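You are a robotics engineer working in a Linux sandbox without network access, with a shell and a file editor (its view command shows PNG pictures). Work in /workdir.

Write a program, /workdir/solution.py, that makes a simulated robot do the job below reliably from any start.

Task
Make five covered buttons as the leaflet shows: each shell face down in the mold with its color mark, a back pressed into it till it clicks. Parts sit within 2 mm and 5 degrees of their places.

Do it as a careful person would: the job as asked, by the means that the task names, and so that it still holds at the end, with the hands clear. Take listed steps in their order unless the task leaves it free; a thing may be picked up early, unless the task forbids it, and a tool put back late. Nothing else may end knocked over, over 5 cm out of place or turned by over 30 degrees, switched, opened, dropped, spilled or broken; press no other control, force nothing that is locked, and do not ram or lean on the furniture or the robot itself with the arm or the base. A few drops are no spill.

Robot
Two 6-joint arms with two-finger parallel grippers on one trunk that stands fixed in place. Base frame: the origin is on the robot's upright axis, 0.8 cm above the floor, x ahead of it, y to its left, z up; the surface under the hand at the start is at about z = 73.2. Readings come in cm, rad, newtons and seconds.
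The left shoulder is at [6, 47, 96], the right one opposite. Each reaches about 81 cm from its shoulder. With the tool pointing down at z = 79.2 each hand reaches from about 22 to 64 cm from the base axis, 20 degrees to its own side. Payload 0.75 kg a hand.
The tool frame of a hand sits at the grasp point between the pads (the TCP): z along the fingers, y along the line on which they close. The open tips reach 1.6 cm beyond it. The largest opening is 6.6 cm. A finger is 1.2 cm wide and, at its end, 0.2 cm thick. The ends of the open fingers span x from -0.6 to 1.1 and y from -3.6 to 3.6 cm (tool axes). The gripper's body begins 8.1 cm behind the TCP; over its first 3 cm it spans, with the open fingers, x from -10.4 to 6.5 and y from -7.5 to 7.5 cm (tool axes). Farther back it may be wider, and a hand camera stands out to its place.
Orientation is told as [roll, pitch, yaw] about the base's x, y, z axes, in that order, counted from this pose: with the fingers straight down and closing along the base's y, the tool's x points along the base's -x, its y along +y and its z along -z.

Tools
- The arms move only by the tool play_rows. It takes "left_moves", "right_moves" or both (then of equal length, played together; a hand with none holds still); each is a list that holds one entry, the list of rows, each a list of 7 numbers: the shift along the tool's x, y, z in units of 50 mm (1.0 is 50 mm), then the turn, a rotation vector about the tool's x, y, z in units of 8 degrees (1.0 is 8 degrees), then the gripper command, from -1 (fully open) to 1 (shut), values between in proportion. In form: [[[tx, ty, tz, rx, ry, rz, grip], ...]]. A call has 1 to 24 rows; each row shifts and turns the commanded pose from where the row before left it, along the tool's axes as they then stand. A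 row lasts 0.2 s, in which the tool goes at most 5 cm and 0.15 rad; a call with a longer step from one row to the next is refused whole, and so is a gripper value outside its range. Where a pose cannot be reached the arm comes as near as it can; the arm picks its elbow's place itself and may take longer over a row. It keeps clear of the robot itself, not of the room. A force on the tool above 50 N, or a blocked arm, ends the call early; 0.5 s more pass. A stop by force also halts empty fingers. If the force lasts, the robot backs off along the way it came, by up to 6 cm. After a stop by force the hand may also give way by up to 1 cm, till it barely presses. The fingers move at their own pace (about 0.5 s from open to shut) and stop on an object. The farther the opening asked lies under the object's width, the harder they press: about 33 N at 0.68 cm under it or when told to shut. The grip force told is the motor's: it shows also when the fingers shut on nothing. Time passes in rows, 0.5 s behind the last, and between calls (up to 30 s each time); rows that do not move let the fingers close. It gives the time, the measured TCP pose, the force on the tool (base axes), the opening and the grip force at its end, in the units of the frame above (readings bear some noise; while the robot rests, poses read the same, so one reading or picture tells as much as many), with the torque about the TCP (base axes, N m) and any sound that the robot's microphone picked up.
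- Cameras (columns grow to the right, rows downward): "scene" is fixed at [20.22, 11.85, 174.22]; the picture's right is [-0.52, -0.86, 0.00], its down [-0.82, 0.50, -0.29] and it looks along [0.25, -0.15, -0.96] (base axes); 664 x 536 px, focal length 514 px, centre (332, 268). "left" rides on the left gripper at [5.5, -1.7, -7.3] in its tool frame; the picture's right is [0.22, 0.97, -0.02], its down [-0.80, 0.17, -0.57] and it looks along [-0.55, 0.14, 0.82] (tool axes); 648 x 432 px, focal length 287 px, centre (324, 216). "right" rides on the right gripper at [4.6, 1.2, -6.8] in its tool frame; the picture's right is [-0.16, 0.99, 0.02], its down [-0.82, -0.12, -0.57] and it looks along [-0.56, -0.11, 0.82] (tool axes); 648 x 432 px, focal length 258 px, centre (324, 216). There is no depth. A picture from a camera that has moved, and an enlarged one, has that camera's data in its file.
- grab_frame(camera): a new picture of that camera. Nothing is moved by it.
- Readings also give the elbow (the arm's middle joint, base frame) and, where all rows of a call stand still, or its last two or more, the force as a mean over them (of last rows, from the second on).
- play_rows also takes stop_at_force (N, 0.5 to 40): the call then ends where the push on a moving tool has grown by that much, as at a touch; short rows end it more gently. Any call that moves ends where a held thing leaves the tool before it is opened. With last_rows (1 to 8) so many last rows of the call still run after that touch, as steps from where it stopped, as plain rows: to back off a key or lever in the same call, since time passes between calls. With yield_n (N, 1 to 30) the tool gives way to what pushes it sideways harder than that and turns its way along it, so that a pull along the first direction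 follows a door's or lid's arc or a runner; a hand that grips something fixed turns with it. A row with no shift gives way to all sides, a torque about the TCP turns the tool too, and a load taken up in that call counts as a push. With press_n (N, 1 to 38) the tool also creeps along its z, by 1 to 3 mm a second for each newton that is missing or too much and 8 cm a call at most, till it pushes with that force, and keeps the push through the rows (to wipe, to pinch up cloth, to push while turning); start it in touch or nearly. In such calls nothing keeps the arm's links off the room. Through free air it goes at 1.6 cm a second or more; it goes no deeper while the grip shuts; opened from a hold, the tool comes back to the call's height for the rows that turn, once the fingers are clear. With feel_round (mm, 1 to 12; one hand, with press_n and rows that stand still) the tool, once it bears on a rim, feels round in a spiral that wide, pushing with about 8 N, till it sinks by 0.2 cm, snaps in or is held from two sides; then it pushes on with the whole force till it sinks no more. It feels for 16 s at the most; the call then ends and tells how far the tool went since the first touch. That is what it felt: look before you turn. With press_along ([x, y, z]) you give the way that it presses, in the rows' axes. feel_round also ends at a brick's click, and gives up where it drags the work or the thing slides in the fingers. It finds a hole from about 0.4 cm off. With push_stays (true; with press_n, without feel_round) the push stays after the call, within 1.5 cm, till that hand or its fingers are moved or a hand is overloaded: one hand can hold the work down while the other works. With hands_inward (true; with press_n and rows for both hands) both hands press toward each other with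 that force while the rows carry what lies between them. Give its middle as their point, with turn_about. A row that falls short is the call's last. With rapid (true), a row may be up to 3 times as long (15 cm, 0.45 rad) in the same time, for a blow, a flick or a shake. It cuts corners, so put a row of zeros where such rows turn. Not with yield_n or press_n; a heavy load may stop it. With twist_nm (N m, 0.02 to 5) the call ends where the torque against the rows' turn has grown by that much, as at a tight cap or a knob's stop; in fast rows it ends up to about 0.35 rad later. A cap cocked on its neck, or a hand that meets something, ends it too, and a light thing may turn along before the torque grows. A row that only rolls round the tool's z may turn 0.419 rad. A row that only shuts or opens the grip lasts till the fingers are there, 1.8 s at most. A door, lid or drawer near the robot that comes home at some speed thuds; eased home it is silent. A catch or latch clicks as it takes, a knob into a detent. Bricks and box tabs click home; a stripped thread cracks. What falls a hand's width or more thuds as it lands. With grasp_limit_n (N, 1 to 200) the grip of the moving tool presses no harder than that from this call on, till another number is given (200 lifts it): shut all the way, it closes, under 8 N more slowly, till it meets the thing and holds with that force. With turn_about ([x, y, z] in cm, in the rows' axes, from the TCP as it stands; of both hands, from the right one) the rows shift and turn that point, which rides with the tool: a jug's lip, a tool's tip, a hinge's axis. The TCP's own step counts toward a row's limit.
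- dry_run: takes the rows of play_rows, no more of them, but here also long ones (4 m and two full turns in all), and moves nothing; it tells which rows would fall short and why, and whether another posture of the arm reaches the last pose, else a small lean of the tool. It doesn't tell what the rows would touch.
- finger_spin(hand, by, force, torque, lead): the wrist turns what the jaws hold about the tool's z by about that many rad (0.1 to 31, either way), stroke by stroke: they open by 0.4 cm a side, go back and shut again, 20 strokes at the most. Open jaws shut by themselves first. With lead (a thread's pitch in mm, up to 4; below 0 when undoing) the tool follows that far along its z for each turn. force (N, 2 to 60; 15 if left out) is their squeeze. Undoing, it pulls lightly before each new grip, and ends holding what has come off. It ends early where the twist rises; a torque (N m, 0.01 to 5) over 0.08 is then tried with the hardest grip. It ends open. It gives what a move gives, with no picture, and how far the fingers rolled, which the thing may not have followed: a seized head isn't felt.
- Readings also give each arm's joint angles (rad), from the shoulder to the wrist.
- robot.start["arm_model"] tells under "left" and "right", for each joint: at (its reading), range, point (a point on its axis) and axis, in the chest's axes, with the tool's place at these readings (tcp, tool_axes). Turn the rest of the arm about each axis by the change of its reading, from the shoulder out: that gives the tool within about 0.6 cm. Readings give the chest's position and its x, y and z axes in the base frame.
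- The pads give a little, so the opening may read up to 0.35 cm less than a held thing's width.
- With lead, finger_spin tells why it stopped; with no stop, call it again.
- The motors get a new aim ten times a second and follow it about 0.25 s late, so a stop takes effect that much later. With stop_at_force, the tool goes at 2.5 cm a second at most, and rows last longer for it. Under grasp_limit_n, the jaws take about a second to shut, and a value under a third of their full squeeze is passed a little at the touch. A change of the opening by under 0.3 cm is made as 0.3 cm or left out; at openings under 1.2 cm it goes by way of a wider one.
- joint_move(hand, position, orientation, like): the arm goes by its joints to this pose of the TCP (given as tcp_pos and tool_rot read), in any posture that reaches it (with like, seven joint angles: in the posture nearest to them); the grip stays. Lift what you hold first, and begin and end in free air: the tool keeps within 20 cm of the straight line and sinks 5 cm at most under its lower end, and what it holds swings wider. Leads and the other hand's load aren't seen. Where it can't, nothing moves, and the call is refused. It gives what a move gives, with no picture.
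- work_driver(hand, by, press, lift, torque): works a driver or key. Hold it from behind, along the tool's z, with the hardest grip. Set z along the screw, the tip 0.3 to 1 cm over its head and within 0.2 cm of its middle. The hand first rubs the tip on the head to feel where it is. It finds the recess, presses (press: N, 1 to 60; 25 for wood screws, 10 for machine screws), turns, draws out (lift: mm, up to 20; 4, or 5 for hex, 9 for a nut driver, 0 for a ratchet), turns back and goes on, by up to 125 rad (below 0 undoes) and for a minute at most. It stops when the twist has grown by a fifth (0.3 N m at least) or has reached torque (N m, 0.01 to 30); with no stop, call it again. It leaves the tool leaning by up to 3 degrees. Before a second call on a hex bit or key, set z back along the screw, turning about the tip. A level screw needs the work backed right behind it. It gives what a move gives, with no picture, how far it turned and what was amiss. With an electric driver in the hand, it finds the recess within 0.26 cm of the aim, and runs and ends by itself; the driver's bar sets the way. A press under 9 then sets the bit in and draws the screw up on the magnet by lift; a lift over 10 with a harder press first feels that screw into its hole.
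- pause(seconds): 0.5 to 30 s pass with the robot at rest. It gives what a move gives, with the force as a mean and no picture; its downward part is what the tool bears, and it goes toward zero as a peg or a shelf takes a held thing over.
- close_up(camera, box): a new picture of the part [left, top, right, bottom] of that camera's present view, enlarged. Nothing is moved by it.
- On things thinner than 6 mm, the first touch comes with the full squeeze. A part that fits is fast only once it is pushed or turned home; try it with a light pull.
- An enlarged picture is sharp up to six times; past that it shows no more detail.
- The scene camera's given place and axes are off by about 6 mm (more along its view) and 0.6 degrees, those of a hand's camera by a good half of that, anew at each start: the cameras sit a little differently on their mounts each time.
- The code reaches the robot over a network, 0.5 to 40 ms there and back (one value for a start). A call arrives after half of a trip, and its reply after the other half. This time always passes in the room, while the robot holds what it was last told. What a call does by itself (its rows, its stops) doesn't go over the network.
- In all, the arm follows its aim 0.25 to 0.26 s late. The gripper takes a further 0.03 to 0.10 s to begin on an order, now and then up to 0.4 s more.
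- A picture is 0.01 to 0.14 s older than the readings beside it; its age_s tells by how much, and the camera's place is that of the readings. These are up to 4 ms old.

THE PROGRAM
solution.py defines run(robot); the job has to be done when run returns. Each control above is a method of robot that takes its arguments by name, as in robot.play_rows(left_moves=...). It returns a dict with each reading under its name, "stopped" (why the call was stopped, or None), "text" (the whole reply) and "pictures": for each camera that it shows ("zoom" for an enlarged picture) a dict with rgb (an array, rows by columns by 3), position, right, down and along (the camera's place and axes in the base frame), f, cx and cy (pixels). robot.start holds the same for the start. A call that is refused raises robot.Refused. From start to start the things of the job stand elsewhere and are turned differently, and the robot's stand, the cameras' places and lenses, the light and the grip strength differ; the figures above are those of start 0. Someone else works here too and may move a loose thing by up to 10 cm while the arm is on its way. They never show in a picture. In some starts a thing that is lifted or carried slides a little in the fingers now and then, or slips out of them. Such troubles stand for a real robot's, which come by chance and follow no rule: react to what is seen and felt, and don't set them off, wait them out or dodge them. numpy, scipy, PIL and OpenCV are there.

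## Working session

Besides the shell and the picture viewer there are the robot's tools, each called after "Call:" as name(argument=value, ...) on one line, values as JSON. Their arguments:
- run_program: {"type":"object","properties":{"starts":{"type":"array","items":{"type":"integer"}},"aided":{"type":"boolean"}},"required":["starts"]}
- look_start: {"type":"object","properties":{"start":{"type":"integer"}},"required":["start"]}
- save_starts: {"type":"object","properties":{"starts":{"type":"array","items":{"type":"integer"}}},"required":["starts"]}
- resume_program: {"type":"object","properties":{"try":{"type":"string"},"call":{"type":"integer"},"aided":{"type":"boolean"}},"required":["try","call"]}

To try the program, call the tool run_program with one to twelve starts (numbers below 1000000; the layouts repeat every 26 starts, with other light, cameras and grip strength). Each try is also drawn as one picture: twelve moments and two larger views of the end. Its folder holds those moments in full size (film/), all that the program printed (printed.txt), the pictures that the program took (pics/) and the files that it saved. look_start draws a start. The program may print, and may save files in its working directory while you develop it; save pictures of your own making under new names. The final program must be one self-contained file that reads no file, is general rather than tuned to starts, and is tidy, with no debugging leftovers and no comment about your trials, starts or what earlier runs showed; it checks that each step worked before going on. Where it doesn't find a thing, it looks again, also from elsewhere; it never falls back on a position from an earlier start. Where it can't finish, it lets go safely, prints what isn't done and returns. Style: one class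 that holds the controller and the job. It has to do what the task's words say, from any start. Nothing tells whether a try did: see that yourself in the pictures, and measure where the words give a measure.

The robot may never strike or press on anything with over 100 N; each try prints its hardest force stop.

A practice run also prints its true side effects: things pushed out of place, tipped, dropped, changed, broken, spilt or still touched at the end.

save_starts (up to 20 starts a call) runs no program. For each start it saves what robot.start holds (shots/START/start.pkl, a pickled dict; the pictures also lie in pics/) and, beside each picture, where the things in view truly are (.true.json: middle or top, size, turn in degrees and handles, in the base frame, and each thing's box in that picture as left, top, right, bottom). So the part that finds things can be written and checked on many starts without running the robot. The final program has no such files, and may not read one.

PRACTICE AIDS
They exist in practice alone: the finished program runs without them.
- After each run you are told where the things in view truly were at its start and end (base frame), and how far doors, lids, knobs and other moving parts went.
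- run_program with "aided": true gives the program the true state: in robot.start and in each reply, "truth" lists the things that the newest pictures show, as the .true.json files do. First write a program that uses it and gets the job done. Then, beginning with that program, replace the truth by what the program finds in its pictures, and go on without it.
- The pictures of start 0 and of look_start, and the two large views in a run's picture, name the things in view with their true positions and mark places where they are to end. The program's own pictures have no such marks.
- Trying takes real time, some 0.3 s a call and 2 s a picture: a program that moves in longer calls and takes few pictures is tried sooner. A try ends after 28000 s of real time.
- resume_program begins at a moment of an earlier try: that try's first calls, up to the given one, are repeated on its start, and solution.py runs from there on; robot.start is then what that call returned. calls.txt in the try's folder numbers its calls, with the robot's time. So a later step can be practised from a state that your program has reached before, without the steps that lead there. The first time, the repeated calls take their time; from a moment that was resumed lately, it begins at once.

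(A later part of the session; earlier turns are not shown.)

```bash
cd /workdir && sed -n 520,1010p solution.py
```

```text
        rows, columns = np.nonzero(mat)
        spot = columns - view.centre[0] + 1j * (rows - view.centre[1]) + (offset * across)[ridge]
        arm = spot - piece_mean(spot)
        along = piece_mean(arm ** 2)
        rays = np.stack([spot.real, spot.imag, np.full(len(spot), view.f)], axis=1) / view.f
        angle = np.angle(along) / 2
        planes = unit(np.cross(rays, np.stack([np.cos(angle), np.sin(angle), 0 * angle], axis=1)))
        keep = (length >= 8) & (piece_mean(arm * arm.conj()).real - np.abs(along) < 0.3)
        keep &= unit(rays) @ view.pose[2, :3] < -0.2
        return rays[keep], planes[keep], np.minimum(length[keep], 40) / 40

    @staticmethod
    def register(view, lines, turn_doubt, height_doubt):
        """The camera's pose by the mat's lines, starting from view.pose; None if they do not tell it."""
        rays, planes, weight = lines
        if len(rays) < 200:
            return None
        T = view.pose
        for width in np.geomspace(max(2 * turn_doubt, 0.02), 0.01, 7):
            normals = planes @ T[:3, :3].T
            axis = (np.abs(normals[:, 0]) < np.abs(normals[:, 1])).astype(int)
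            run = np.eye(3)[1 - axis]
            slant = (normals * run).sum(axis=1)
            if turn_doubt > 0.012:
                T = nudged(T, np.r_[0, 0, 0, robust_step(np.cross(normals, run), slant, weight, width)])
        rays, axis, weight = (values[np.abs(slant) < 0.06] for values in (rays, axis, weight))
        if np.bincount(axis, minlength=2).min() < 60:
            return None
        across = np.eye(3)[axis]
        sight = rays @ T[:3, :3].T
        slope = (sight * across).sum(axis=1) / -sight[:, 2]
        heights = T[2, 3] + np.linspace(-1, 1, 301) * min(0.3 + 3 * height_doubt, 0.25 * T[2, 3])
        beats = np.stack([np.exp(2j * np.pi / CELL * np.outer(heights, slope[axis == a][::3])).sum(axis=1)
                          for a in (0, 1)], axis=1)
        best = np.abs(beats).sum(axis=1).argmax()
        phase = -np.angle(beats[best]) / (2 * np.pi) * CELL
        T = pose(np.r_[(phase - T[:2, 3] + CELL / 2) % CELL - CELL / 2, heights[best] - T[2, 3]]) @ T
        for width in (3, 2, 2, 1, 0.6, 0.6):
            sight = rays @ T[:3, :3].T
            outward, foot = (sight * across).sum(axis=1), T[axis, 3]
            number = np.round((foot - outward / sight[:, 2] * T[2, 3]) / CELL)
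            normals = across * T[2, 3] + np.outer(number * CELL - foot, UP)
            pixels = view.f / norm((normals @ T[:3, :3])[:, :2])
            miss = (normals * sight).sum(axis=1) * pixels
            J = np.hstack([np.outer(outward, UP) - across * sight[:, 2:], np.cross(sight, normals)])
            T = nudged(T, robust_step(J * pixels[:, None], miss, weight, width))
        good = np.abs(miss) < 0.7
        if good.mean() < 0.6 or min(len(set(number[good & (axis == a)])) for a in (0, 1)) < 3:
            return None
        return T

    def find_mat(self):
        """The pose of the robot's base on the mat, from whichever camera sees enough of its lines."""
        for name in ("scene", "left", "right"):
            view = self.as_view(self.robot.start["pictures"][name])
            told, lines = view.pose, self.mat_lines(view)
            normals = lines[1] @ told[:3, :3].T
            yaw = np.angle(np.sum(lines[2] * np.exp(4j * np.arctan2(normals[:, 1], normals[:, 0])))) / 4
            for turn in (0, .01, -.01, .02, -.02):
                view.pose = raised(spin(turn - yaw) @ told, -MAT_HEIGHT)
                found = self.register(view, lines, 0.01 if name == "scene" else 0.08, 1.3)
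                if found is not None:
                    base = spin(yaw_of(found @ inverse(told)))
                    return pose(np.r_[(found - base @ told)[:2, 3], -MAT_HEIGHT]) @ base
        raise Mishap("the cutting mat is not in view")

    def calibrate(self, arm, view):
        """Registers a hand picture to the mat and updates the arm's error from it (Kalman filter)."""
        q = self.joints(arm, view.pose @ inverse(arm.mount))
        travel = min(norm(q - arm.seen_at), 1.0) + 0.01
        doubt = arm.doubt + travel * np.diag([.002] * 6 + [.06] * 3 + [0] * 6) ** 2
        before = arm.error

        def camera(error):
            arm.error = error
            return self.true_forward(arm, q)[0] @ arm.eye

        def linearised(error):
            others = [camera(error + 1e-4 * e) for e in np.eye(15)]
            T = camera(error)
            return T, np.array([gap(T, other) for other in others]).T / 1e-4

        view.pose, H = linearised(before)
        noise = np.diag([.01] * 3 + [.0006] * 3) ** 2
        spread = np.sqrt(np.diag(H @ doubt @ H.T + noise))
        found = self.register(view, self.mat_lines(view), spread[3:].max(), spread[2])
        allowed = 5 * spread + ([.1] * 3 + [.004] * 3)
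        if found is not None and np.all(np.abs(gap(view.pose, found)) < allowed):
            for _ in range(3):
                T, H = linearised(arm.error)
                gain = doubt @ H.T @ inverse(H @ doubt @ H.T + noise)
                arm.error = before + gain @ (gap(T, found) + H @ (arm.error - before))
            arm.doubt, arm.seen_at, view.pose = doubt - gain @ H @ doubt, q, found

    def look(self, arm):
        """A picture from the hand's camera, with its true pose."""
        view = self.as_view(self.robot.grab_frame(camera=arm.name)["pictures"][arm.name])
        self.calibrate(arm, view)
        self.mask_fingers(arm, view)
        return view

    def zoom(self, arm, wide, centre, radius):
        """An enlarged picture of a ball about the centre; the arm still stands as for the wide picture."""
        size = np.array(wide.rgb.shape[1::-1])
        outline = project(wide, centre + radius * unit(np.array(list(product((-1.0, 0, 1), repeat=3)))))
        span = np.round(size * np.clip((np.ptp(outline, axis=0) / size).max(), 1 / 6, 0.8)).astype(int)
        corner = np.clip(project(wide, centre) - span / 2, 0, size - span).astype(int)
        reply = self.robot.close_up(camera=arm.name, box=np.r_[corner, corner + span].tolist())
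        view = self.as_view(reply["pictures"]["zoom"])
        view.pose = self.true_forward(arm, self.joints(arm, view.pose @ inverse(arm.mount)))[0] @ arm.eye
        self.mask_fingers(arm, view)
        return view

    @staticmethod
    def top_view(view, size=700, grain=0.1):
        """The picture as a camera in the same place would take it that looks straight down."""
        top = Record(pose=pose(view.pose[:3, 3]) @ DOWN, f=view.pose[2, 3] / grain, centre=0, fields={})
        top.centre = size / 2 - project(top, apply(view.pose, 15 * UP) * (1, 1, 0))
        lens, old_lens = (np.array([[v.f, 0, v.centre[0]], [0, v.f, v.centre[1]], [0, 0, 1]]) for v in (top, view))
        warp = lens @ top.pose[:3, :3].T @ view.pose[:3, :3] @ inverse(old_lens)
        top.rgb = cv2.warpPerspective(view.rgb, warp, (size, size), None, cv2.INTER_CUBIC, cv2.BORDER_REPLICATE)
        top.seen = cv2.warpPerspective(1 - view.hidden, warp, (size, size)).astype(np.float32)
        return top

    # ------------------------------------------------------------------ shapes in pictures

    @staticmethod
    def hide(view, solid):
        cv2.fillConvexPoly(view.hidden, cv2.convexHull(project(view, solid).astype(np.int32)), 1)

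    def mask_fingers(self, arm, view):
        view.hidden = np.zeros(view.rgb.shape[:2], np.uint8)
        for side in (-1, 1):
            knuckle = list(product((-3, 1.5), side * (self.width(arm) / 2 + np.array([0.7, 4.2])), (-5.8, -8)))
            for solid in (finger_corners(side, self.width(arm), 6.5).reshape(-1, 3), knuckle):
                self.hide(view, apply(view.pose @ inverse(arm.eye), solid))
        view.hidden = cv2.dilate(view.hidden, np.ones((7, 7)))

    def mask_load(self, arm, view):
        if arm.load:
            part, T = arm.load.part, self.hand(arm) @ inverse(arm.load.held)
            self.hide(view, apply(T, np.vstack([ring(part.radius + 0.1, z)[:, 0] for z in (0, -part.foot)])))
        return view

    @staticmethod
    def slopes(rgb, blur):
        """The picture's two gradients, in units of the least step that counts as an edge."""
        light = cv2.GaussianBlur(rgb.astype(np.float32), (0, 0), blur)
        level = cv2.blur(cv2.dilate(light, np.ones((7, 7))), (3, 3))
        level = 0.7 * level + 0.3 * level.mean(axis=2, keepdims=True) + 15
        gx, gy = (cv2.Sobel(light, -1, *order) / 8 / level for order in ((1, 0), (0, 1)))
        least = 0.006 + 2 * float(np.percentile(norm(gx[::5, ::5]), 35))
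        return gx / least, gy / least

    @staticmethod
    def outline(view, shape, T, framed=True):
        """The visible edge samples of a shape at pose T: their points, pixels and normals in the picture."""
        points, runs, faces = placed(shape, T).transpose(1, 0, 2)
        pixels = project(view, points)
        normals = unit(project(view, points + 0.01 * runs) - pixels)[:, ::-1] * (1, -1)
        seen = (faces * unit(view.pose[:3, 3] - points)).sum(axis=1) > 0.1
        if framed:
            seen &= np.all((pixels > 2) & (pixels < np.array(view.rgb.shape[1::-1]) - 3), axis=1)
            if view.hidden is not None:
                seen[seen] = view.hidden[tuple(pixels[seen, ::-1].astype(int).T)] == 0
        return shape[seen, 0], pixels[seen], normals[seen]

    def matches(self, view, shape, T, grain):
        """Slides the shape's outline at pose T over the picture: the best level shifts of T, with scores."""
        shrink = min(1, round(norm(T[:3, 3] - view.pose[:3, 3]) / view.f / grain, 1) + 0.05)
        if shrink not in view.fields:
            gx, gy = self.slopes(cv2.resize(view.rgb, None, fx=shrink, fy=shrink, interpolation=cv2.INTER_AREA), 0.8)
            field = ((gx + 1j * gy) ** 2).sum(axis=2)
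            view.fields[shrink] = field / (np.abs(field) + 4)
        field = view.fields[shrink]
        _, pixels, normals = self.outline(view, shape, T, framed=False)
        cells = np.round((pixels - project(view, T[:3, 3])) * shrink).astype(int)
        half = np.abs(cells).max(initial=1)
        kernel = np.zeros((2 * half + 1,) * 2, np.complex64)
        np.add.at(kernel, tuple(half + cells.T[::-1]), (normals @ (1, 1j)) ** 2 / len(cells))
        score = sum(cv2.filter2D(part(field).copy(), -1, part(kernel).copy(), borderType=cv2.BORDER_CONSTANT)
                    for part in (np.real, np.imag))
        peaks = np.argwhere(score == ndimage.maximum_filter(score, 7))
        peaks = peaks[np.argsort(-score[tuple(peaks.T)])[:12]]
        pixels = (peaks[:, ::-1] + 0.5) / shrink - 0.5
        rays = np.c_[pixels - view.centre, np.full(len(peaks), view.f)] @ view.pose[:3, :3].T
        eye = view.pose[:3, 3] - T[:3, 3]
        return [(pose(eye - ray * eye[2] / ray[2]) @ T, score[tuple(peak)]) for ray, peak in zip(rays, peaks)]

    def edge_table(self, view, shape, T, spread, span):
        """For each visible edge sample: its motion in pixels by each spread of the pose, and for each
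        pixel within the span across it, the place and strength of the nearest edge in the picture."""
        points, pixels, normals = self.outline(view, shape, T)
        if not len(points):
            return np.zeros((0, 6)), *np.zeros((2, 0, 2 * span + 1))
        if view.slopes is None:
            view.slopes = self.slopes(view.rgb, 1.0)
        motion = [((project(view, apply(T @ pose(step[:3], step[3:]), points)) - pixels) * normals).sum(axis=1)
                  for step in 1e-3 * np.diag(spread)]
        offsets = np.arange(-span, span + 1)
        across = (pixels[:, None] + offsets[:, None] * normals[:, None]).astype(np.float32)
        gx, gy = (cv2.remap(slope, across, None, cv2.INTER_LINEAR) for slope in view.slopes)
        nx, ny = normals.T[..., None, None]
        step = norm(gx * nx + gy * ny)
        clean = np.maximum(step - 2 * norm(gx * ny - gy * nx), 0)
        before, after = np.roll(step, 1, axis=1), np.roll(step, -1, axis=1)
        peak = (step > before) & (step > after) & (clean > 0.5)
        place = offsets + peak * (after - before) / np.maximum(4 * step - 2 * before - 2 * after, 1e-6)
        strength = peak * clean ** 2 / (clean ** 2 + 1)
        peak[:, 0], strength[:, [0, -1]] = True, 0
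        nearest = tuple(ndimage.distance_transform_edt(~peak, (1e4, 1), False, True))
        return 1e3 * np.array(motion).T, place[nearest], strength[nearest]

    def fit(self, views, shape, T, spread, reach=8):
        """Fits a shape to pictures from pose T, which may be off by the spread (shifts and turns in its
        own axes) and by reach pixels. Gives the pose, and the share of its edges that are there."""
        spread, moved, share = np.array(spread, float), np.zeros(6), 0.0
        for reach, starts in ((reach, 60), (reach / 3 + 1, 30), (1, 1)):
            span = int(3 * reach + 5)
            J, place, strength = map(np.vstack, zip(*(self.edge_table(v, shape, T, spread, span) for v in views)))
            if len(J) < 30:
                return T, 0.0
            squares, rows = (J[:, :, None] * J[:, None]).reshape(-1, 36), np.arange(len(J))
            scatter = np.linalg.cholesky(inverse(np.eye(6) + J.T @ J / len(J) / reach ** 2))
            x = self.random.normal(size=(starts, 6)) @ scatter.T * np.linspace(0, 1.2, starts)[:, None] ** 0.5
            for width in np.r_[np.geomspace(1 + reach / 2, 1.2, 9), 1.2, 1.2]:
                shift = x @ J.T
                cells = np.clip(np.round(shift).astype(int) + span, 0, 2 * span)
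                miss = place[rows, cells] - shift
                weight = strength[rows, cells] / (1 + (miss / width) ** 4)
                pull = (weight * miss) @ J / (2 * width) ** 2 - x - moved
                normal = (weight @ squares).reshape(-1, 6, 6) / (2 * width) ** 2 + np.eye(6)
                x = x + np.linalg.solve(normal, pull[..., None])[..., 0]
            best = np.argmax(weight.mean(axis=1) - 0.004 * norm(x + moved) ** 2)
            step, moved, share = x[best] * spread, moved + x[best], weight[best].mean()
            T = T @ pose(step[:3], step[3:])
        return T, share

    def evidence(self, view, part, T):
        """How well both the rings and the finer detail of a part show at pose T, from 0 to 1."""
        shares = []
        for shape, fewest in ((part.body, 70), (part.detail, 14)):
            _, place, strength = self.edge_table(view, shape, T, np.ones(6), 5)
            shares.append(np.sum(strength[:, 5] / (1 + (place[:, 5] / 1.5) ** 4)) / max(len(place), fewest))
        return np.sqrt(np.prod(shares))

    def recognise(self, view, part, T, within, doubt, leans, turns):
        """Finds a part within so many cm of pose T, leaning from it by one of the leans and turned by one
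        of the turns. Gives its pose and the evidence for it."""
        toward = view.pose[:3, 3] - T[:3, 3]
        facing = [T] + [T @ lean for lean in leans[1:] if (T @ lean)[:3, 2] @ unit(toward) > 0.4]
        guesses = [match for start in facing
                   for match in [m for m in self.matches(view, part.rings, start, 0.05) if apart(m[0], T) < within][:3]]
        guesses = [guess for guess, score in sorted(guesses, key=lambda match: -match[1])[:6] if score > 0.3]
        spread = [doubt] * 3 + [0.12 if len(leans) > 1 else 0.03] * 2 + [turns[1] if len(turns) > 1 else 0.02]
        reach, fits = 1 + 0.06 * view.f / norm(toward), []
        for guess in guesses + [T]:
            found, _ = best_of(self.fit([view], part.shape, guess @ spin(turn), spread, reach)
                               for turn in np.resize(turns, max(3, len(turns))))
            fits.append((found, self.evidence(view, part, found)))
            if fits[-1][1] > SURE + 0.15:
                break
        found, share = best_of(fits)
        if part.overturned and part.kind == "shell" and found[2, 3] < 2 * part.foot:
            found = along_sight(view, found, part.foot)     # a dome's outline hardly tells its distance
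        return found, share

    def calibrate_fingers(self, arm, views):
        """Finds where the camera sits against the fingertips, from pictures of the open hand."""
        views = [Record(**{**vars(view), "pose": arm.eye, "hidden": None}) for view in views]
        shape, spread = fingers_shape(self.width(arm)), [.4] * 3 + [.004] * 3
        tips, _ = best_of(self.fit(views[:-1], shape, np.eye(4), spread, 10) for _ in range(4))
        tips, share = self.fit(views, shape, tips, spread, 2)
        arm.eye = inverse(tips) @ arm.eye
        return share

    # ------------------------------------------------------------------ finding the things

    def make_part(self, kind, size, overturned=False):
        """The model of a shell or a back. That of an overturned one has its z axis out of the plain face."""
        r = SHELL_RADIUS[size] - 0.3 * (kind == "back")
        if overturned:
            rings = body = detail = ring(r, 0, count=96) if kind == "shell" else underside_rings(r)
            turns, foot, top = [0], DOME_FOOT if kind == "shell" else DISC_HEIGHT, 0
        elif kind == "shell":
            body, detail = shell_rings(r), pleats_shape(r)
            rings = np.vstack([body, ring(0.62 * r, -SHELL_DEPTH)])
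            turns, foot, top = np.arange(3) * 2 * np.pi / 39, SHELL_HEIGHT, 0
        else:
            rings, body, detail = back_rings(r), back_rings(r), shank_shape()
            turns, foot, top = np.arange(10) * np.pi / 10, DISC_HEIGHT, SHANK[2]
        rings, body, detail = (placed(shape, scale=self.scale) for shape in (rings, body, detail))
        return Record(kind=kind, size=size, name=f"{size} {kind}", pose=None, colour=None, turns=turns,
                      overturned=overturned, by_rim=overturned or kind == "shell",
                      rings=rings, body=body, detail=detail, shape=np.vstack([body, detail]),
                      radius=r * self.scale, foot=foot * self.scale, top=top * self.scale)

    def mold_pose(self, mold):
        return self.block @ pose((0, mold.along * self.scale, 0))

    def seat(self, mold, kind):
        """Where a shell or a back ends up."""
        height = SHELL_HEIGHT - MOLD_DEPTH - (kind == "back") * (SHELL_DEPTH - DISC_HEIGHT)
        return raised(self.mold_pose(mold), height * self.scale)

    def mold_shape(self, mold):
        """The edges of a mold with what it now holds."""
        radius, content = SHELL_RADIUS[mold.size], mold.back or mold.shell
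        inside = placed(mold_inside(radius), scale=self.scale)
        if content:
            inside = placed(content.body, inverse(self.mold_pose(mold)) @ self.seat(mold, content.kind))
        return np.vstack([placed(mold_outside(radius), scale=self.scale), inside])

    def block_shape(self, origin=0):
        return np.vstack([placed(self.mold_shape(mold), pose((0, (mold.along - origin) * self.scale, 0)))
                          for mold in self.molds])

    def fit_block(self, views, T, doubt):
        T = pose((*T[:2, 3], MOLD_TOP * self.scale)) @ spin(yaw_of(T))
        reach = doubt * views[-1].f / (views[-1].pose[2, 3] + 3)
        return self.fit(views, self.block_shape(), T, [doubt, doubt, doubt, 1e-4, 1e-4, doubt / 10], reach)

    def spot_block(self, view, scales):
        """The row of rings in a picture that is most like the molds: its pose and scale, or None."""
        top, rings = self.top_view(view), []
        for (size, radius), scale in product(SHELL_RADIUS.items(), scales):
            below = pose((*view.pose[:2, 3], MOLD_TOP * scale))
            matches = self.matches(top, ring((radius + MOLD_WALL) * scale, 0), below, 0.1)
            rings += [(size, T[:3, 3], score) for T, score in matches[:6] if score > 0.4]
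        rows, own = [(None, 1.3)], [[(at, score) for size, at, score in rings if size == m.size] for m in self.molds]
        for (a, mine), (b, others) in combinations(zip(self.molds, own), 2):
            for (first, _), (second, _) in product(mine, others):
                left = (first - second) / (a.along - b.along)
                if min(scales) - 0.04 < norm(left) < max(scales) + 0.04 and left @ self.base[:3, 1] > 0:
                    middle = first - a.along * left
                    score = sum(max([score - norm(at - middle - mold.along * left) ** 2 for at, score in seen] + [0])
                                for mold, seen in zip(self.molds, own))
                    rows.append(((pose(middle) @ spin(np.arctan2(-left[0], left[1])), norm(left)), score))
        return best_of(rows)[0]

    def track_block(self, arm, mold=None):
        """Renews the block's pose from the hand's camera, finest about a mold. Gives the picture, or None."""
        view = self.mask_load(arm, self.look(arm))
        T, share = self.fit_block([view], self.block, 0.25)
        if share < SURE:
            row = self.spot_block(view, [self.scale])
            T, share = best_of([(T, share), self.fit_block([view], row[0] if row else T, 0.4)])
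        if mold and share > 0.5 * SURE:
            close = self.mask_load(arm, self.zoom(arm, view, apply(T, (0, mold.along * self.scale, 0)), 4.5))
            T, share = self.fit_block([view, close], T, 0.08)[0], max(share, self.fit_block([close], T, 0.08)[1])
        if share < 0.7 * SURE:
            return None
        self.block = T
        return view

    def survey(self, arms, near):
        """Takes the cameras from one viewpoint over the table to the next, the nearest to a pose first."""
        nearest = min(arms, key=lambda arm: apart(self.base @ pose(arm.points[1]), near))
        places = [(nearest, pose(near[:3, 3]) @ spin(yaw_of(self.home)))]
        places += [(arm, self.home @ pose((x, arm.side * y, 0)) @ spin(arm.side * np.radians(yaw)))
                   for arm in arms for x, y, yaw in VIEWPOINTS]
        for arm, place in sorted(places, key=lambda entry: apart(entry[1], near)):
            arm.opening = OPEN
            if self.face(arm, place @ pose((-4, 0, 1.5 - place[2, 3])), 26):
                yield arm

    def face(self, arm, place, distance):
        """Takes the hand's camera to where it shows a place clear of the fingers. False if it cannot."""
        sight = DOWN @ pose(-apply(arm.eye @ pose(turn=(arm.half_view - 0.2, 0, 0)), distance * UP))
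        hands = np.array([place @ spin(yaw) @ pose(turn=(0, -pitch, 0)) @ sight
                          for yaw, pitch in product(np.linspace(-1.4, 1.4, 15), np.linspace(-0.2, 0.7, 10))])
        cost = self.strain(arm, hands) + 8 * hands[:, 2, 2] - 4 * hands[:, :3, 1] @ place[:3, 1]
        if cost.min() < np.inf:
            self.travel(arm, hands[cost.argmin()])
        return cost.min() < np.inf

    def find_block(self):
        """Looks for the block and measures it with both cameras, which also makes the arms count the
        mat's cells alike."""
        self.home = self.base @ pose((50, 0, MAT_HEIGHT + MOLD_TOP))
        for arm in self.survey(self.arms, self.home @ pose((0, 3, 0))):
            row = self.spot_block(self.look(arm), [0.93, 1.0, 1.07])
            if row is None:
                continue
            self.block, self.scale = row
            other = self.other(arm)
            theirs, own = self.measure_block(other), self.measure_block(arm)
            if theirs is None or own is None:
                continue
            if apart(own, self.block) < 1 and abs(theirs[2, 3] / own[2, 3] - 1) < 0.01:
                other.error[6:8] += CELL * np.round(gap(theirs, own)[:2] / CELL)
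                self.block, self.home, self.scale = own, own, (theirs[2, 3] + own[2, 3]) / 2 / MOLD_TOP
                return
        raise Mishap("the mold block is not to be found")

    def measure_block(self, arm):
        """Looks at the arm's half of the block, for the things' scale and the marks. Gives its pose, or None."""
        middle = (-1.5, arm.side * MOLDS[0][1] / 2, 0)
        self.face(arm, self.block @ pose(middle), 23)
        view = self.look(arm)
        T = (self.spot_block(view, [self.scale]) or [self.block])[0]
        close, eye = self.zoom(arm, view, apply(T, middle), 7), view.pose[:3, 3]
        for views, doubt in (([view], 0.5), ([view], 0.3), ([view, close], 0.2), ([view, close], 0.1)):
            T, share = best_of(self.fit_block(views, T, doubt) for _ in range(3))
            growth = eye[2] / (eye[2] - T[2, 3] + MOLD_TOP * self.scale)
            T, self.scale = pose((growth - 1) * (T[:3, 3] - eye)) @ T, self.scale * growth
        for mold in self.molds:
            if mold.along * arm.side >= 0:
                mold.mark = self.colour(view, apply(T, ring(0.3, 0)[:, 0] + (MARK + (0, mold.along, 0)) * self.scale))
        return T if share > 0.8 * SURE else None

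    def refind_block(self):
        """Looks for the block with a free hand after it has been moved."""
        for arm in self.survey([arm for arm in self.arms if not arm.load], self.block):
            if self.track_block(arm):
                return
        raise Mishap("the mold block is not to be found")

    @staticmethod
    def shades(view, points):
        """The logarithms of the red, green and blue at these points."""
        pixels = project(view, points)[None].astype(np.float32)
        return np.log(cv2.remap(view.rgb, pixels, None, cv2.INTER_LINEAR, borderMode=cv2.BORDER_REPLICATE)[0] + 10.0)

    def colour(self, view, points):
        """The hue at these points, as a unit vector."""
        shade = np.median(self.shades(view, points), axis=0)
        return unit(shade - shade.mean())

    def suits(self, part, mold, kind):
        """Whether a part belongs in a mold by its size and, for a shell, by the colour of the mark."""
        if part.kind != kind or part.size != mold.size:
            return False
        alike = [other for other in self.molds if other.size == mold.size]
        return kind == "back" or mold is max(alike, key=lambda other: other.mark @ part.colour)

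    def missing(self, kind):
        """The sizes of the shells or backs that are still needed and whose place is not known."""
        needed = Counter(mold.size for mold in self.molds if not getattr(mold, kind))
        return list(needed - Counter(part.size for part in self.loose if part.kind == kind))

    def blobs(self, view):
        """A top view that is bright where something small stands out from plain ground."""
        top = self.top_view(view, 350, 0.2)
        odd = np.abs(np.log((top.rgb + 15.0) / (cv2.medianBlur(top.rgb, 45) + 15.0))).max(axis=2)
        solid = np.minimum(cv2.blur(odd, (2, 2)) / 0.2, 1) * top.seen
        for operation, width in ((cv2.MORPH_CLOSE, 5), (cv2.MORPH_OPEN, 7)):
            solid = cv2.morphologyEx(solid, operation, cv2.getStructuringElement(cv2.MORPH_ELLIPSE, (width, width)))
        around = cv2.GaussianBlur(solid, (0, 0), 20) / (cv2.GaussianBlur(top.seen, (0, 0), 20) + 0.01)
        return cv2.resize(cv2.GaussianBlur(solid, (0, 0), 3) - around + 0.1, None, fx=2, fy=2)

    def guesses(self, view, kind):
        """Where a picture may show missing shells or backs, the likeliest first."""
        top, blobs, found = self.top_view(view), self.blobs(view), []
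        below = pose((*view.pose[:2, 3], 2.3 if kind == "shell" else 1.0))
        leans = [lean for lean in LEANS if lean[1, 2] < 1e-6 and not 0 < tilt_of(lean) < 0.4]
        for part, lean in product([self.make_part(kind, size) for size in self.missing(kind)], leans):
            for T, score in self.matches(top, part.rings, below @ lean, 0.1):
                cell = tuple(project(top, T[:3, 3])[::-1].astype(int))
                on_block = self.disturbed and self.over_block(along_sight(view, T, MOLD_TOP))
                score = (score - 0.1) * (0.55 * top.seen[cell] if on_block else blobs[cell])
                where_lost = self.last_seen is not None and apart(T, self.last_seen) < 6
                if score > 0.18 - 0.06 * where_lost:
                    found.append((pose(T[:3, 3]), score + 0.12 * where_lost))
        return [T for T, _ in sorted(found, key=lambda guess: -guess[1])]

    def scan(self, arm, kind):
        """Adds the missing shells or backs that the hand's camera shows to the loose parts."""
        view, tried = self.look(arm), []
        for T in self.guesses(view, kind):
            if len(tried) > 7 or not self.missing(kind):
                break
            known = [(part.pose, part.radius) for part in self.loose] + [(place, 1.8) for place in tried]
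            known += [(self.mold_pose(mold), 2) for mold in self.molds if getattr(mold, kind) or not self.disturbed]
            if all(apart(along_sight(view, T, place[2, 3]), place) > radius for place, radius in known):
                tried.append(T)
                self.identify(self.zoom(arm, view, T[:3, 3], 3.2), kind, T)

    def over_block(self, T):
        return np.all(np.abs(apply(inverse(self.block), T[:3, 3]) / self.scale - BLOCK_MIDDLE)[:2] < BLOCK_HALF)

    def identify(self, view, kind, T):
        """Adds the missing part that shows about pose T, if there is one, to the loose parts."""
        ways = [(False, LEANS[:1], SURE + 0.12), (False, LEANS, SURE)]
        if self.over_block(along_sight(view, T, MOLD_TOP)):
            T = along_sight(view, T, 3.3 if kind == "shell" else 2.8)
        elif self.disturbed:
            ways.append((True, LEANS if kind == "back" else LEANS[:1], SURE + 0.1))
        for overturned, leans, needed in ways:
            fits = []
```

```bash
cd /workdir && sed -n 1010,1300p solution.py
```

```text
            fits = []
            for size in self.missing(kind):
                part = self.make_part(kind, size, overturned)
                part.pose, share = self.recognise(view, part, T, 1.5, 1.0, leans, part.turns)
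                fits.append((part, share))
            part, share = best_of(fits)
            if share > needed:
                part.colour = self.colour(view, apply(part.pose, ring(part.radius - 0.2, -0.05)[:, 0]))
                real = not self.is_drawing(view, part) and (not overturned or self.has_plain_face(view, part))
                if real and all(apart(other.pose, part.pose) > 1.5 for other in self.loose):
                    self.loose.append(part)
                return

    def has_plain_face(self, view, part):
        """Whether a supposed overturned part shows plain cloth of a wanted colour, or bare metal."""
        face = np.vstack([ring(share * part.radius, 0)[:, 0] for share in (0.2, 0.4, 0.7)])
        shades = self.shades(view, apply(part.pose, face))
        mottle, tinted = shades.std(axis=0).max(), np.ptp(shades.mean(axis=0)) > 0.22
        if part.kind == "back":
            return mottle < 0.06 and not tinted
        wanted = [mold.mark for mold in self.molds if mold.size == part.size and not mold.shell]
        return mottle < 0.15 and tinted and any(mark @ part.colour > 0.85 for mark in wanted)

    def is_drawing(self, view, part):
        """Whether a supposed part is a picture on the leaflet: behind the block, amid thin dark lines."""
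        light = cv2.GaussianBlur(view.rgb.mean(axis=2), (0, 0), 1) + 15
        ink = cv2.morphologyEx(light, cv2.MORPH_CLOSE, np.ones((7, 7))) > 1.3 * light
        radii = norm(np.dstack(np.indices(ink.shape)[::-1]) - project(view, part.pose[:3, 3]))
        radii *= norm(part.pose[:3, 3] - view.pose[:3, 3]) / (view.f * part.radius)
        return (inverse(self.home) @ part.pose)[0, 3] > 12 and ink[(radii > 1.2) & (radii < 3)].mean() > 0.007

    def sight(self, arm, part, within):
        """The true pose of a part that is expected at its pose, or None."""
        T = part.pose
        view = self.zoom(arm, self.look(arm), T[:3, 3], part.radius + 0.4 + within / 2)
        found, share = self.recognise(view, part, T, within, within / 3, LEANS[:1], part.turns)
        if share < SURE + 0.15:
            leaning = self.recognise(view, part, pose(T[:3, 3]), within, within / 3, LEANS, part.turns)
            found, share = leaning if leaning[1] > share + 0.05 else (found, share)
        expected = norm(gap(found, T)[:3]) < 0.3 and found[:3, 2] @ T[:3, 2] > 0.997
        return self.turned_alike(part, found) if share > SURE - 0.12 * expected else None

    def stays(self, arm, shape, T):
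        """False if a new picture tells that a shape is no longer at pose T."""
        found, share = self.fit([self.mask_load(arm, self.look(arm))], shape, T, [0.1] * 3 + [0.005] * 3, 2)
        return not 0 < share < 0.6 * SURE and apart(found, T) < 0.2

    @staticmethod
    def turned_alike(part, found):
        """Of the poses in which a part looks as found, the one that is turned most like its last pose."""
        turn = yaw_of(inverse(found) @ part.pose)
        return found @ spin(turn if part.by_rim else np.pi * round(turn / np.pi))

    # ------------------------------------------------------------------ planning

    def grasps(self, part):
        """Ways to hold a part: the hand's pose in the part's frame before and after the fingers have shut
        on it, the width held, and a cost. A back turns to suit fingers that come askew."""
        found = []
        for pitch, shallow in product(np.radians(np.arange(-90, 91, 5)), (0, 1)):
            lean, dip = leaning(pitch), 0.5 * abs(np.sin(pitch))
            if part.overturned:     # the farther the hand can then swing the other way, the better
                cost = 60 * max(1.3 - abs(pitch - 0.1), 0) + 60 * shallow
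            elif -0.65 < pitch < 0.9:
                cost = ((pitch - 0.1) / 0.5) ** 2 + 3 * shallow + 20 * max(pitch - 0.62, 0) * part.by_rim
            else:
                continue
            if part.by_rim:
                held = pose((0.55 * np.sin(pitch), 0, dip - 0.5 * self.scale + 0.2 * shallow)) @ lean
                found += [(turn @ held, turn @ held, 2 * part.radius, cost) for turn in SPINS]
                continue
            by_sides = product((0, 2), (-0.5, -0.25, 0, 0.25, 0.5), (-0.25, 0, 0.25))
            for quarter, skew, roll in [(1, 0, 0), (3, 0, 0), *by_sides]:
                tips = spin(quarter * np.pi / 2) @ pose((0.3 * np.sin(pitch), 0, 0.25 + 0.8 * dip + 0.25 * shallow))
                found.append((tips @ spin(skew) @ pose(turn=(roll, 0, 0)) @ lean, tips @ lean,
                              SHANK[1 - quarter % 2] * self.scale,
                              cost + 1 + 12 * abs(skew) + 30 * abs(roll) + END_GRIP * (quarter % 2)))
        return [np.array(column) for column in zip(*found)]

    def strain(self, arm, hands, margin=0.04):
        """How awkward each hand pose is for the arm; infinite where it is out of reach."""
        q, room = self.postures(arm, hands)
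        above = self.postures(arm, raised(hands, 5))[1]
        front = (inverse(self.base) @ hands)[..., 0, :]
        trunk = np.minimum((front[..., :3] @ GRIPPER_BODY.T).min(axis=-1), front[..., :3] @ WRIST - 1.5)
        trunk += front[..., 3] - TRUNK_FRONT
        cost = (np.maximum(0.3 - room, 0) / 0.15) ** 2 + (np.maximum(5 - trunk, 0) / 3) ** 2
        cost += (q[..., 3] / 1.5) ** 2 + (q[..., 5] / 3) ** 2
        cost += sum(BALKED * np.exp(-(norm(q - posture) / 0.4) ** 2) for posture in arm.balked)
        return np.where((room > margin) & (above > margin - 0.04) & (trunk > 30 * margin - 1), cost, np.inf)

    def obstacles(self, but=None):
        """Upright boxes with round corners, as pose of the top's middle, half sides and corner radius."""
        found = [(self.block @ pose(BLOCK_MIDDLE * self.scale), BLOCK_HALF * self.scale, 0)]
        parts = [(part, part.pose) for part in self.loose if part is not but]
        for mold in self.molds:
            found.append((self.mold_pose(mold), 0, (SHELL_RADIUS[mold.size] + MOLD_WALL) * self.scale))
            parts += [(part, self.seat(mold, part.kind)) for part in (mold.shell, mold.back) if part]
        for part, T in parts:
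            found += [(raised(pose(T[:3, 3]), part.radius * np.sin(tilt_of(T))), 0, part.radius),
                      (pose(apply(T, UP * part.top)), 0, 0.7)]
        return found

    def crowding(self, arm, hands, widths, but):
        """A cost for each hand pose that comes near the things or the table; infinite where it touches them."""
        fingers = [finger_corners(side, 0, length)[1, 1] for side in (-1, 1) for length in (0, 1, 2, 3.5)]
        points = np.vstack(fingers + [GRIPPER_BODY, arm.eye[:3, 3] + (1.5, 0, 0.5)])
        spread = np.outer(np.sign(points[:, 1]) * (points[:, 2] > -5), (0, 0.5, 0))
        margin = np.where(points[:, 2] > -5, 0, 1.3)
        points = points + spread * (widths + 0.8)[:, None, None]
        points = points @ hands[:, :3, :3].transpose(0, 2, 1) + hands[:, None, :3, 3]
        clear = points[..., 2]
        for T, half, radius in self.obstacles(but):
            clear = np.minimum(clear, np.maximum(beside(points, T, half, radius) - 0.1, points[..., 2] - T[2, 3]))
        clear = (clear - margin).min(axis=1)
        return np.where(clear > 0, (np.maximum(0.4 - clear, 0) / 0.25) ** 2, np.inf)

    def costs(self, arm, hands, widths, but=None, margin=0.04):
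        """Strain and crowding together, for any array of hand poses."""
        cost = self.strain(arm, hands, margin)
        fair = np.isfinite(cost)
        cost[fair] += self.crowding(arm, hands[fair], np.broadcast_to(widths, cost.shape)[fair], but)
        return cost

    def plan(self, part, T, goal):
        """The best arm and grasp to take a part from pose T to one of a goal's poses."""
        best = Record(cost=np.inf, rest=None)
        before, after, widths, cost = self.grasps(part)
        for arm in self.arms:
            take = cost + self.costs(arm, T @ before, widths, part)
            few = np.argsort(take)[:400]
            releases = raised(goal.poses, 0.2)[:, None] @ after[few]
            total = take[few] + goal.costs[:, None] + self.costs(arm, releases, widths[few], part, goal.margin)
            choice = few[total.min(axis=0).argmin()]
            if total.min() < best.cost:
                best = Record(cost=total.min(), arm=arm, before=before[choice], after=after[choice],
                              width=widths[choice], rest=None)
        return best

    def seat_goal(self, mold, kind):
        """A part's poses in its seat. A shank is to run along the block, as on the leaflet, if at all possible."""
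        askew = np.abs(SPINS[:, 0, 0]) * (kind == "back")
        costs = ASKEW * (askew > 0.01) * (self.mishaps < 5) + 5 * askew
        return Record(poses=self.seat(mold, kind) @ SPINS, costs=costs, margin=0.04 if kind == "shell" else 0.08)

    def rest_goal(self, part, mold, spot):
        """A part's poses at a spot on the mat, with the cost of going on from there to its seat."""
        poses, onward = raised(spot, part.foot) @ SPINS[::2], self.seat_goal(mold, part.kind)
        costs = [self.plan(part, T, onward).cost for T in poses[:1 if part.kind == "shell" else len(poses) // 2]]
        return Record(poses=poses, costs=np.resize(np.minimum(costs, 3 * ASKEW), len(poses)), margin=0.04)

    def spots(self, part):
        """Free spots on the mat between the boards, those first that both arms reach best."""
        found, obstacles, grid = [], self.obstacles(part), product(range(29, 58, 2), range(-12, 13, 3))
        for x, y in sorted(grid, key=lambda at: np.hypot(at[0], 50 + abs(at[1]))):
            spot = pose(apply(self.base, (x, y, MAT_HEIGHT)))
            ahead, aside, _ = apply(inverse(self.home), spot[:3, 3])
            clear = all(beside(spot[:3, 3], *obstacle) > part.radius + 3 for obstacle in obstacles)
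            if clear and (ahead < -13 or abs(aside) < 10) and all(apart(spot, T) > 5 for T in found + self.bad_spots):
                found.append(spot)
        return found[:4]

    def route(self, part, mold):
        """A plan for a part's next move: to its seat, or to a spot from which the other hand or grasp gets there."""
        in_place = Record(poses=part.pose[None], costs=np.zeros(1), margin=0.04)
        best = self.plan(part, part.pose, in_place if part.overturned else self.seat_goal(mold, part.kind))
        for spot in self.spots(part):
            if not part.overturned and best.cost > (ASKEW if best.rest else 2 * DETOUR):
                rest = self.rest_goal(part, mold, spot)
                plan = self.plan(part, part.pose, rest)
                plan.cost, plan.rest = plan.cost + DETOUR, rest
                best = min(best, plan, key=lambda way: way.cost)
        if best.cost == np.inf:
            self.lose(part)
            raise Mishap(f"a {part.name} seems to lie out of reach")
        return best

    def release_pose(self, arm, goal):
        """The best hand pose that brings the held part to a goal."""
        load = arm.load
        twist = spin(yaw_of(load.held @ inverse(load.planned)))
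        upright = pose(load.held[:3, 3], turn_of(twist @ load.planned))
        grasps = np.array([spin(turn) @ held for held in (load.held, upright) for turn in (0, -0.035, 0.035)])
        hands = goal.poses[:, None] @ grasps
        cost = self.costs(arm, raised(hands, 0.45), load.width, load.part, goal.margin - 0.03) + goal.costs[:, None]
        cost += [2 * norm(gap(grasp, load.held)[3:] / 0.035) ** 2 for grasp in grasps]
        if not cost.min() < load.worst:
            raise Mishap(f"a {load.part.name} cannot be put down as it is held")
        return hands.reshape(-1, 4, 4)[cost.argmin()]

    def lookout(self, arm, hand, part):
        """A pose above this hand pose from which the camera has the whole part in view."""
        back = unit((hand @ arm.eye)[:3, 1] * (-1, -1, 0))
        above = raised(hand, 3.2 + 3 * abs(hand[2, 1]))
        for _ in range(14):
            _, down, along = apply(inverse(above @ arm.eye), part.pose[:3, 3] + (part.radius + 0.8) * back)
            if np.arctan2(-down, along) < arm.half_view or self.strain(arm, pose(back / 2) @ above, 0) == np.inf:
                break
            above = pose(back / 2) @ above
        while self.crowding(arm, raised(above, -1.2)[None], np.array([OPEN]), part)[0] == np.inf:
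            above = raised(above, 0.5)
        return above

    # ------------------------------------------------------------------ handling

    def station(self, arm, x, y, z, yaw=0, pitch=0):
        """A hand pose on the arm's own side of the table."""
        place = self.base @ pose((x, arm.side * y, MAT_HEIGHT + z))
        return place @ spin(arm.side * np.radians(yaw)) @ leaning(np.radians(pitch))

    def park(self, arm):
        if not arm.parked:
            self.cross(arm, self.station(arm, *PARK, CLEAR_HEIGHT + 1 if arm.load else 14, -45))
            arm.parked = True

    def cross(self, arm, hand, near=1.5):
        """Takes the hand to a pose; unless that is near, up clear of the things, across and down."""
        now = self.hand(arm)
        if apart(now, hand) > near or norm(gap(now, hand)[3:]) > 0.3:
            for height in (CLEAR_HEIGHT, CLEAR_HEIGHT + 3):
                begin, end = (raised(T, max(0, height - T[2, 3])) for T in (now, hand))
                if self.level_way(arm, begin, end) is not None:
                    break
            if begin[2, 3] > now[2, 3] + 0.4:
                self.move(arm, begin, rest=0)
            if end[2, 3] > hand[2, 3]:
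                self.move(arm, end, rest=0)
        self.move(arm, hand)

    def travel(self, arm, hand):
        """Gets the other arm out of the way and takes the hand to a pose."""
        self.park(self.other(arm))
        arm.parked = False
        self.cross(arm, hand)

    def calibrate_hands(self):
        """Learns each arm's errors from a few looks at the mat, and where its fingertips are."""
        for arm in self.arms:
            self.look(arm)
        for arm in self.arms[::-1]:
            views = []
            for where in CALIBRATION_STATIONS:
                self.travel(arm, self.station(arm, *where))
                views.append(self.look(arm))
                if len(views) > 3:
                    close = self.zoom(arm, views[-1], self.hand(arm)[:3, 3], 4)
                    if self.calibrate_fingers(arm, views + [close]) > SURE:
                        break
            else:
                raise Mishap(f"the {arm.name} camera does not show its fingers")

    def unlist(self, part):
        self.loose = [other for other in self.loose if other is not part]

    def lose(self, part):
        """Marks a part as one to be looked for."""
        self.unlist(part)
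        self.disturbed, self.last_seen = True, part.pose

    def watch(self, arm, hand, part):
        """Renews the pose of a part, from above a hand pose or else face on."""
        arm.opening, found = OPEN, None
        if not part.overturned:
            self.travel(arm, self.lookout(arm, hand, part))
            found = self.sight(arm, part, 1.5)
        for lean in np.outer((1, 0.5), np.cross(UP, part.pose[:3, 2])):
            if found is None and self.face(arm, pose(part.pose[:3, 3], lean) @ spin(self.random.uniform(-1, 1)), 18):
                found = self.sight(arm, part, 3)
        if found is None:
            self.lose(part)
            raise Mishap(f"a {part.name} is not where it was")
        part.pose = found if tilt_of(found) > 0.06 else pose(found[:3, 3]) @ spin(yaw_of(found))

    def take(self, part, mold):
        """Picks up a part that is meant for a mold. Gives the plan by which it is held."""
        plan = self.route(part, mold)
        for count in range(6):
            arm, expected = plan.arm, part.pose
            self.watch(arm, part.pose @ plan.before, part)
            change, hand = gap(expected, part.pose), part.pose @ plan.before
            if norm(change[:3]) > 1 or norm(change[3:]) > 0.25 or self.strain(arm, hand, 0.02) == np.inf:
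                plan = self.route(part, mold)
                continue
            self.hover(arm, hand, plan.width)
            if self.stays(arm, part.body, part.pose) or count > 1:
                break
        else:
            raise Mishap(f"a {part.name} does not show clearly")
        if self.reach_down(arm, hand):
            offset = apply(inverse(hand), self.hand(arm)[:3, 3]) * (1, 0, 1)
            self.grip(arm, 0, 3)
```

```bash
cd /workdir && sed -n 1300,1561p solution.py
```

```text
            self.grip(arm, 0, 3)
            if abs(self.width(arm) + 0.1 - plan.width) < 0.22:
                arm.load = Record(part=part, planned=plan.after, held=plan.after @ pose(offset), width=plan.width,
                                  worst=np.inf if plan.rest else plan.cost + ASKEW / 2)
                return plan
        arm.balked.append(arm.aim)
        self.let_go(arm, max(plan.width, self.width(arm) - 0.5))
        raise Mishap(f"the fingers missed a {part.name}")

    def hover(self, arm, hand, width):
        """Takes the fingers to just above a hand pose, opened for something of this width."""
        arm.opening = min(width + 1.2, OPEN)
        self.cross(arm, drawn_back(hand, 1.3), 3.5)

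    def reach_down(self, arm, hand):
        return self.settle(arm, drawn_back(hand, 1.0), 0.12, 0.25) and self.settle(arm, hand, 0.1, 0.08)

    def check_load(self, arm):
        """Notes where the held part now is, and makes sure that it is still there."""
        part = arm.load.part
        part.pose = self.hand(arm) @ inverse(arm.load.held)
        if self.width(arm) < 0.2:
            arm.load, arm.opening = None, OPEN
            self.lose(part)
            raise Mishap(f"a {part.name} slipped out of the fingers")

    def measure_load(self, arm, wide):
        """Renews how the part sits in the fingers, between which it may have slid or swung. False if unclear."""
        self.check_load(arm)
        load, part, fits = arm.load, arm.load.part, []
        view = self.zoom(arm, wide, part.pose[:3, 3], part.radius + 0.85)
        whole = Record(**{**vars(part), "body": part.shape, "detail": part.shape})
        turns = part.turns if part.kind == "shell" else [0]
        swings = [pose(turn=0.2 * k * load.held[:3, 1]) for k in sorted(range(-4, 5), key=abs)]
        for within, leans, odds in ((0.2, swings[:1], 0.1), (0.9, swings[:1], 0.01), (0.9, swings, 0)):
            found, share = self.recognise(view, whole, part.pose, within, within / 3, leans, turns)
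            fits.append((found, share + odds))
        found, share = best_of(fits)
        if share > SURE:
            load.held = inverse(self.turned_alike(part, found)) @ self.hand(arm)
        return share > SURE

    def let_go(self, arm, width):
        """Takes the arm's weight off the fingers, opens them and draws them up."""
        aim = arm.aim.copy()
        aim[1] += min(0, arm.sag + 0.6 * LAG_FALLING[1] - self.lead(arm))
        self.glide(arm, aim, 1.5, rest=0)
        self.grip(arm, width + 1.2)
        arm.load, hand = None, self.hand(arm)
        self.move(arm, drawn_back(hand, 1.6 + 3 * abs(hand[2, 1])), rest=0)
        arm.opening = OPEN

    def set_down(self, arm, goal):
        """Puts the held part on the mat."""
        part = arm.load.part
        self.travel(arm, raised(self.release_pose(arm, goal), 2.5))
        self.measure_load(arm, self.look(arm))
        hand = self.release_pose(arm, goal)
        self.travel(arm, raised(hand, 0.6))
        self.settle(arm, raised(hand, 0.08), 0.5, 0.08, 4)
        self.check_load(arm)
        self.let_go(arm, arm.load.width)
        self.watch(arm, hand, part)
        if tilt_of(part.pose) > 0.15:
            self.bad_spots.append(part.pose)

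    def drop_off(self, arm):
        """Lets go of the held part just above the mat, as nearly right side up as the hand can turn it."""
        load, part = arm.load, arm.load.part
        self.check_load(arm)
        if part.overturned:
            self.travel(arm, self.station(arm, 28, 15, CLEAR_HEIGHT, -45))
        else:
            self.measure_load(arm, self.look(arm))
        hull = apply(inverse(load.held), np.vstack([ring(part.radius, z)[:, 0] for z in (0, -part.foot)]))
        leans = [leaning(pitch) for pitch in np.radians(np.arange(-60, 66, 3))]
        leans = [raised(lean, max(0.1 - apply(lean, hull)[:, 2].min(), 0.7)) for lean in leans]
        hands = [spot @ turn @ lean for spot, turn, lean in product(self.spots(part), SPINS, leans)]
        hands = np.reshape(hands, (-1, 4, 4))
        upright = (hands @ inverse(load.held))[:, 2, 2] * (-1 if part.overturned else 1)
        cost = self.costs(arm, hands, load.width, part) - 100 * upright
        if not np.isfinite(cost).any():
            raise Mishap(f"there is no room to put a {part.name} down")
        hand = hands[cost.argmin()]
        self.travel(arm, raised(hand, 1.2))
        self.look(arm)
        self.settle(arm, hand, 0.5, 0.1, 4)
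        self.check_load(arm)
        self.let_go(arm, load.width)
        self.lose(part)

    def bring_over(self, arm, mold):
        """Carries the held part to just over its seat. Gives the hand pose at which it is seated."""
        part = arm.load.part
        for count in range(5):
            expected = self.release_pose(arm, self.seat_goal(mold, part.kind))
            part.pose = self.seat(mold, part.kind)
            self.travel(arm, self.lookout(arm, expected, part))
            self.check_load(arm)
            view = self.track_block(arm, mold)
            if view is None:
                self.refind_block()
                continue
            if not self.measure_load(arm, view) and self.mishaps < 3:
                raise Mishap(f"a {part.name} does not show clearly in the fingers")
            hand = self.release_pose(arm, self.seat_goal(mold, part.kind))
            if apart(hand, expected) < 1.2 and norm(gap(hand, expected)[3:]) < 0.3:
                self.move(arm, raised(hand, 1.2))
                if self.stays(arm, self.block_shape(mold.along), self.mold_pose(mold)) or count > 2:
                    return hand
        raise Mishap("the mold does not show clearly")

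    def seat_shell(self, arm, mold):
        """Lowers the held shell into the mold, as far as the fingers can follow. Gives the hand's pose."""
        hand = self.bring_over(arm, mold)
        self.settle(arm, raised(hand, 0.9), 0.08, 0.15)
        tips = np.abs(self.hand(arm)[2, :2]) @ (0.55, arm.load.width / 2)
        release = max(0.15, MOLD_TOP * self.scale + 0.2 + tips - hand[2, 3])
        self.settle(arm, raised(hand, release), 0.08, 0.07, 6)
        self.check_load(arm)
        return hand

    def press_back(self, arm, mold):
        """Presses the held back into the mold's shell until it clicks. Gives the hand's pose."""
        self.clicked = False
        for _ in range(3):
            hand = self.bring_over(arm, mold)
            self.settle(arm, raised(hand, 0.6), 0.05, 0.15)
            self.settle(arm, raised(hand, 0.22), 0.1, 0.07, 3)
            self.check_load(arm)
            eased = arm.aim
            push = -self.true_forward(arm, self.joints(arm))[1][2] / STIFFNESS
            self.play(arm, [eased + 3 * push, eased + 5 * push])
            miss = gap(hand, self.hand(arm))
            if self.clicked or miss[2] < (0.45 if norm(miss[:2]) < 0.12 else 0.22):
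                for force in range(8, 66, 4):
                    heard = self.clicked
                    stopped = not self.play(arm, [eased + force * push])
                    if stopped or heard or self.pressure(arm) > HARDEST_PRESS or apart(hand, self.hand(arm)) > 0.45:
                        break
            self.glide(arm, eased, 1.0)
            if self.clicked:
                return hand
        arm.balked.append(arm.aim)
        raise Mishap("the back does not click")

    def straighten(self, arm, hand, part, width):
        """Shuts the fingers once more on a pressed back, which turns its shank into line with them."""
        self.hover(arm, hand, width)
        if self.stays(arm, part.body, part.pose) and self.reach_down(arm, hand):
            self.grip(arm, 0, 3)
        self.let_go(arm, width)
        self.watch(arm, hand, part)

    def install(self, arm, mold):
        """Puts the held part in its seat, lets go, and checks that it sits there."""
        load, part = arm.load, arm.load.part
        if part.kind == "shell":
            hand = self.seat_shell(arm, mold)
        else:
            hand, mold.back = self.press_back(arm, mold), part
            self.unlist(part)
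        meant = part.pose = hand @ inverse(load.held)
        self.let_go(arm, load.width)
        self.watch(arm, hand, part)
        miss = gap(meant, part.pose)
        if mold.back and 0.06 < abs(miss[5]) < 0.5:
            self.straighten(arm, pose((*miss[:2], 0.1)) @ hand, part, load.width)
        if not self.is_seated(part, mold):
            self.track_block(arm)
        if not self.is_seated(part, mold):
            raise Mishap(f"a {part.name} does not sit right")
        setattr(mold, part.kind, part)
        mold.done = part.kind == "back"
        self.unlist(part)

    def is_seated(self, part, mold):
        miss = gap(self.seat(mold, part.kind), part.pose)
        return norm(miss[:2]) < 0.25 and abs(miss[2]) < 0.25 and tilt_of(part.pose) < 0.07

    # ------------------------------------------------------------------ the job

    def fetchable(self, mold, kind):
        """The loose part for a mold. Those of its kind whose place is not known are looked for first."""
        def suitable():
            return [part for part in self.loose if self.suits(part, mold, kind)]

        if self.last_seen is not None or not suitable():
            tray = self.home @ pose((TRAY[0], TRAY[1] * (1 if kind == "shell" else -1), 0))
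            for count, arm in enumerate(self.survey(self.arms, tray if self.last_seen is None else self.last_seen)):
                self.scan(arm, kind)
                if not self.missing(kind) or suitable() and count >= (2 if self.last_seen is None else 7):
                    break
            self.last_seen = None
        if not suitable():
            self.disturbed = True
            raise Mishap(f"a {mold.size} {kind} is not to be found")
        return min(suitable(), key=lambda part: apart(part.pose, self.block))

    def complete(self, mold, kind):
        """Brings the shell or the back into a mold, by as many moves as it takes."""
        part, self.mishaps, began = None, 0, self.reading["t"]
        while not getattr(mold, kind):
            if self.mishaps > 15 or self.reading["t"] > began + PATIENCE:
                raise Mishap(f"a {mold.size} {kind} does not get to its seat")
            try:
                for arm in self.arms:
                    if arm.load:
                        self.drop_off(arm)
                if not any(other is part for other in self.loose):
                    part = self.fetchable(mold, kind)
                plan = self.take(part, mold)
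                if part.overturned:
                    self.drop_off(plan.arm)
                elif plan.rest:
                    self.set_down(plan.arm, plan.rest)
                else:
                    self.install(plan.arm, mold)
            except (Mishap, self.robot.Refused) as mishap:
                self.mishaps += 1
                print("Trying again:", mishap)

    def work(self):
        """Gets its bearings, then makes the buttons."""
        self.base = self.find_mat()
        self.arms = [self.make_arm("left"), self.make_arm("right")]
        self.calibrate_hands()
        self.find_block()
        steps = list(product(SHELL_RADIUS, ("shell", "back")))      # the leaflet's order, from small to large
        for size, kind in 2 * steps:                                # a second round for what is left
            for mold in self.molds:
                if mold.size == size and (kind == "shell" or mold.shell):
                    self.attempt(self.complete, mold, kind)

    def attempt(self, step, *arguments):
        try:
            step(*arguments)
        except (Mishap, self.robot.Refused) as mishap:
            print("Giving up:", mishap)

    def finish(self):
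        """Puts down what is still held, takes the hands clear and tells what is not done."""
        for arm in self.arms:
            if arm.load:
                self.attempt(self.drop_off, arm)
        for arm in self.arms:
            self.attempt(self.park, arm)
        for mold in self.molds:
            if not mold.back:
                print(f"Not done: a {mold.size} button lacks its {'back' if mold.shell else 'shell and its back'}.")
            elif not mold.done:
                print(f"Not done: a {mold.size} button has clicked, but was not seen to sit in its mold.")
        if all(mold.done for mold in self.molds):
            print("All five buttons are made.")


def run(robot):
    maker = ButtonMaker(robot)
    try:
        maker.attempt(maker.work)
    finally:
        maker.finish()
```

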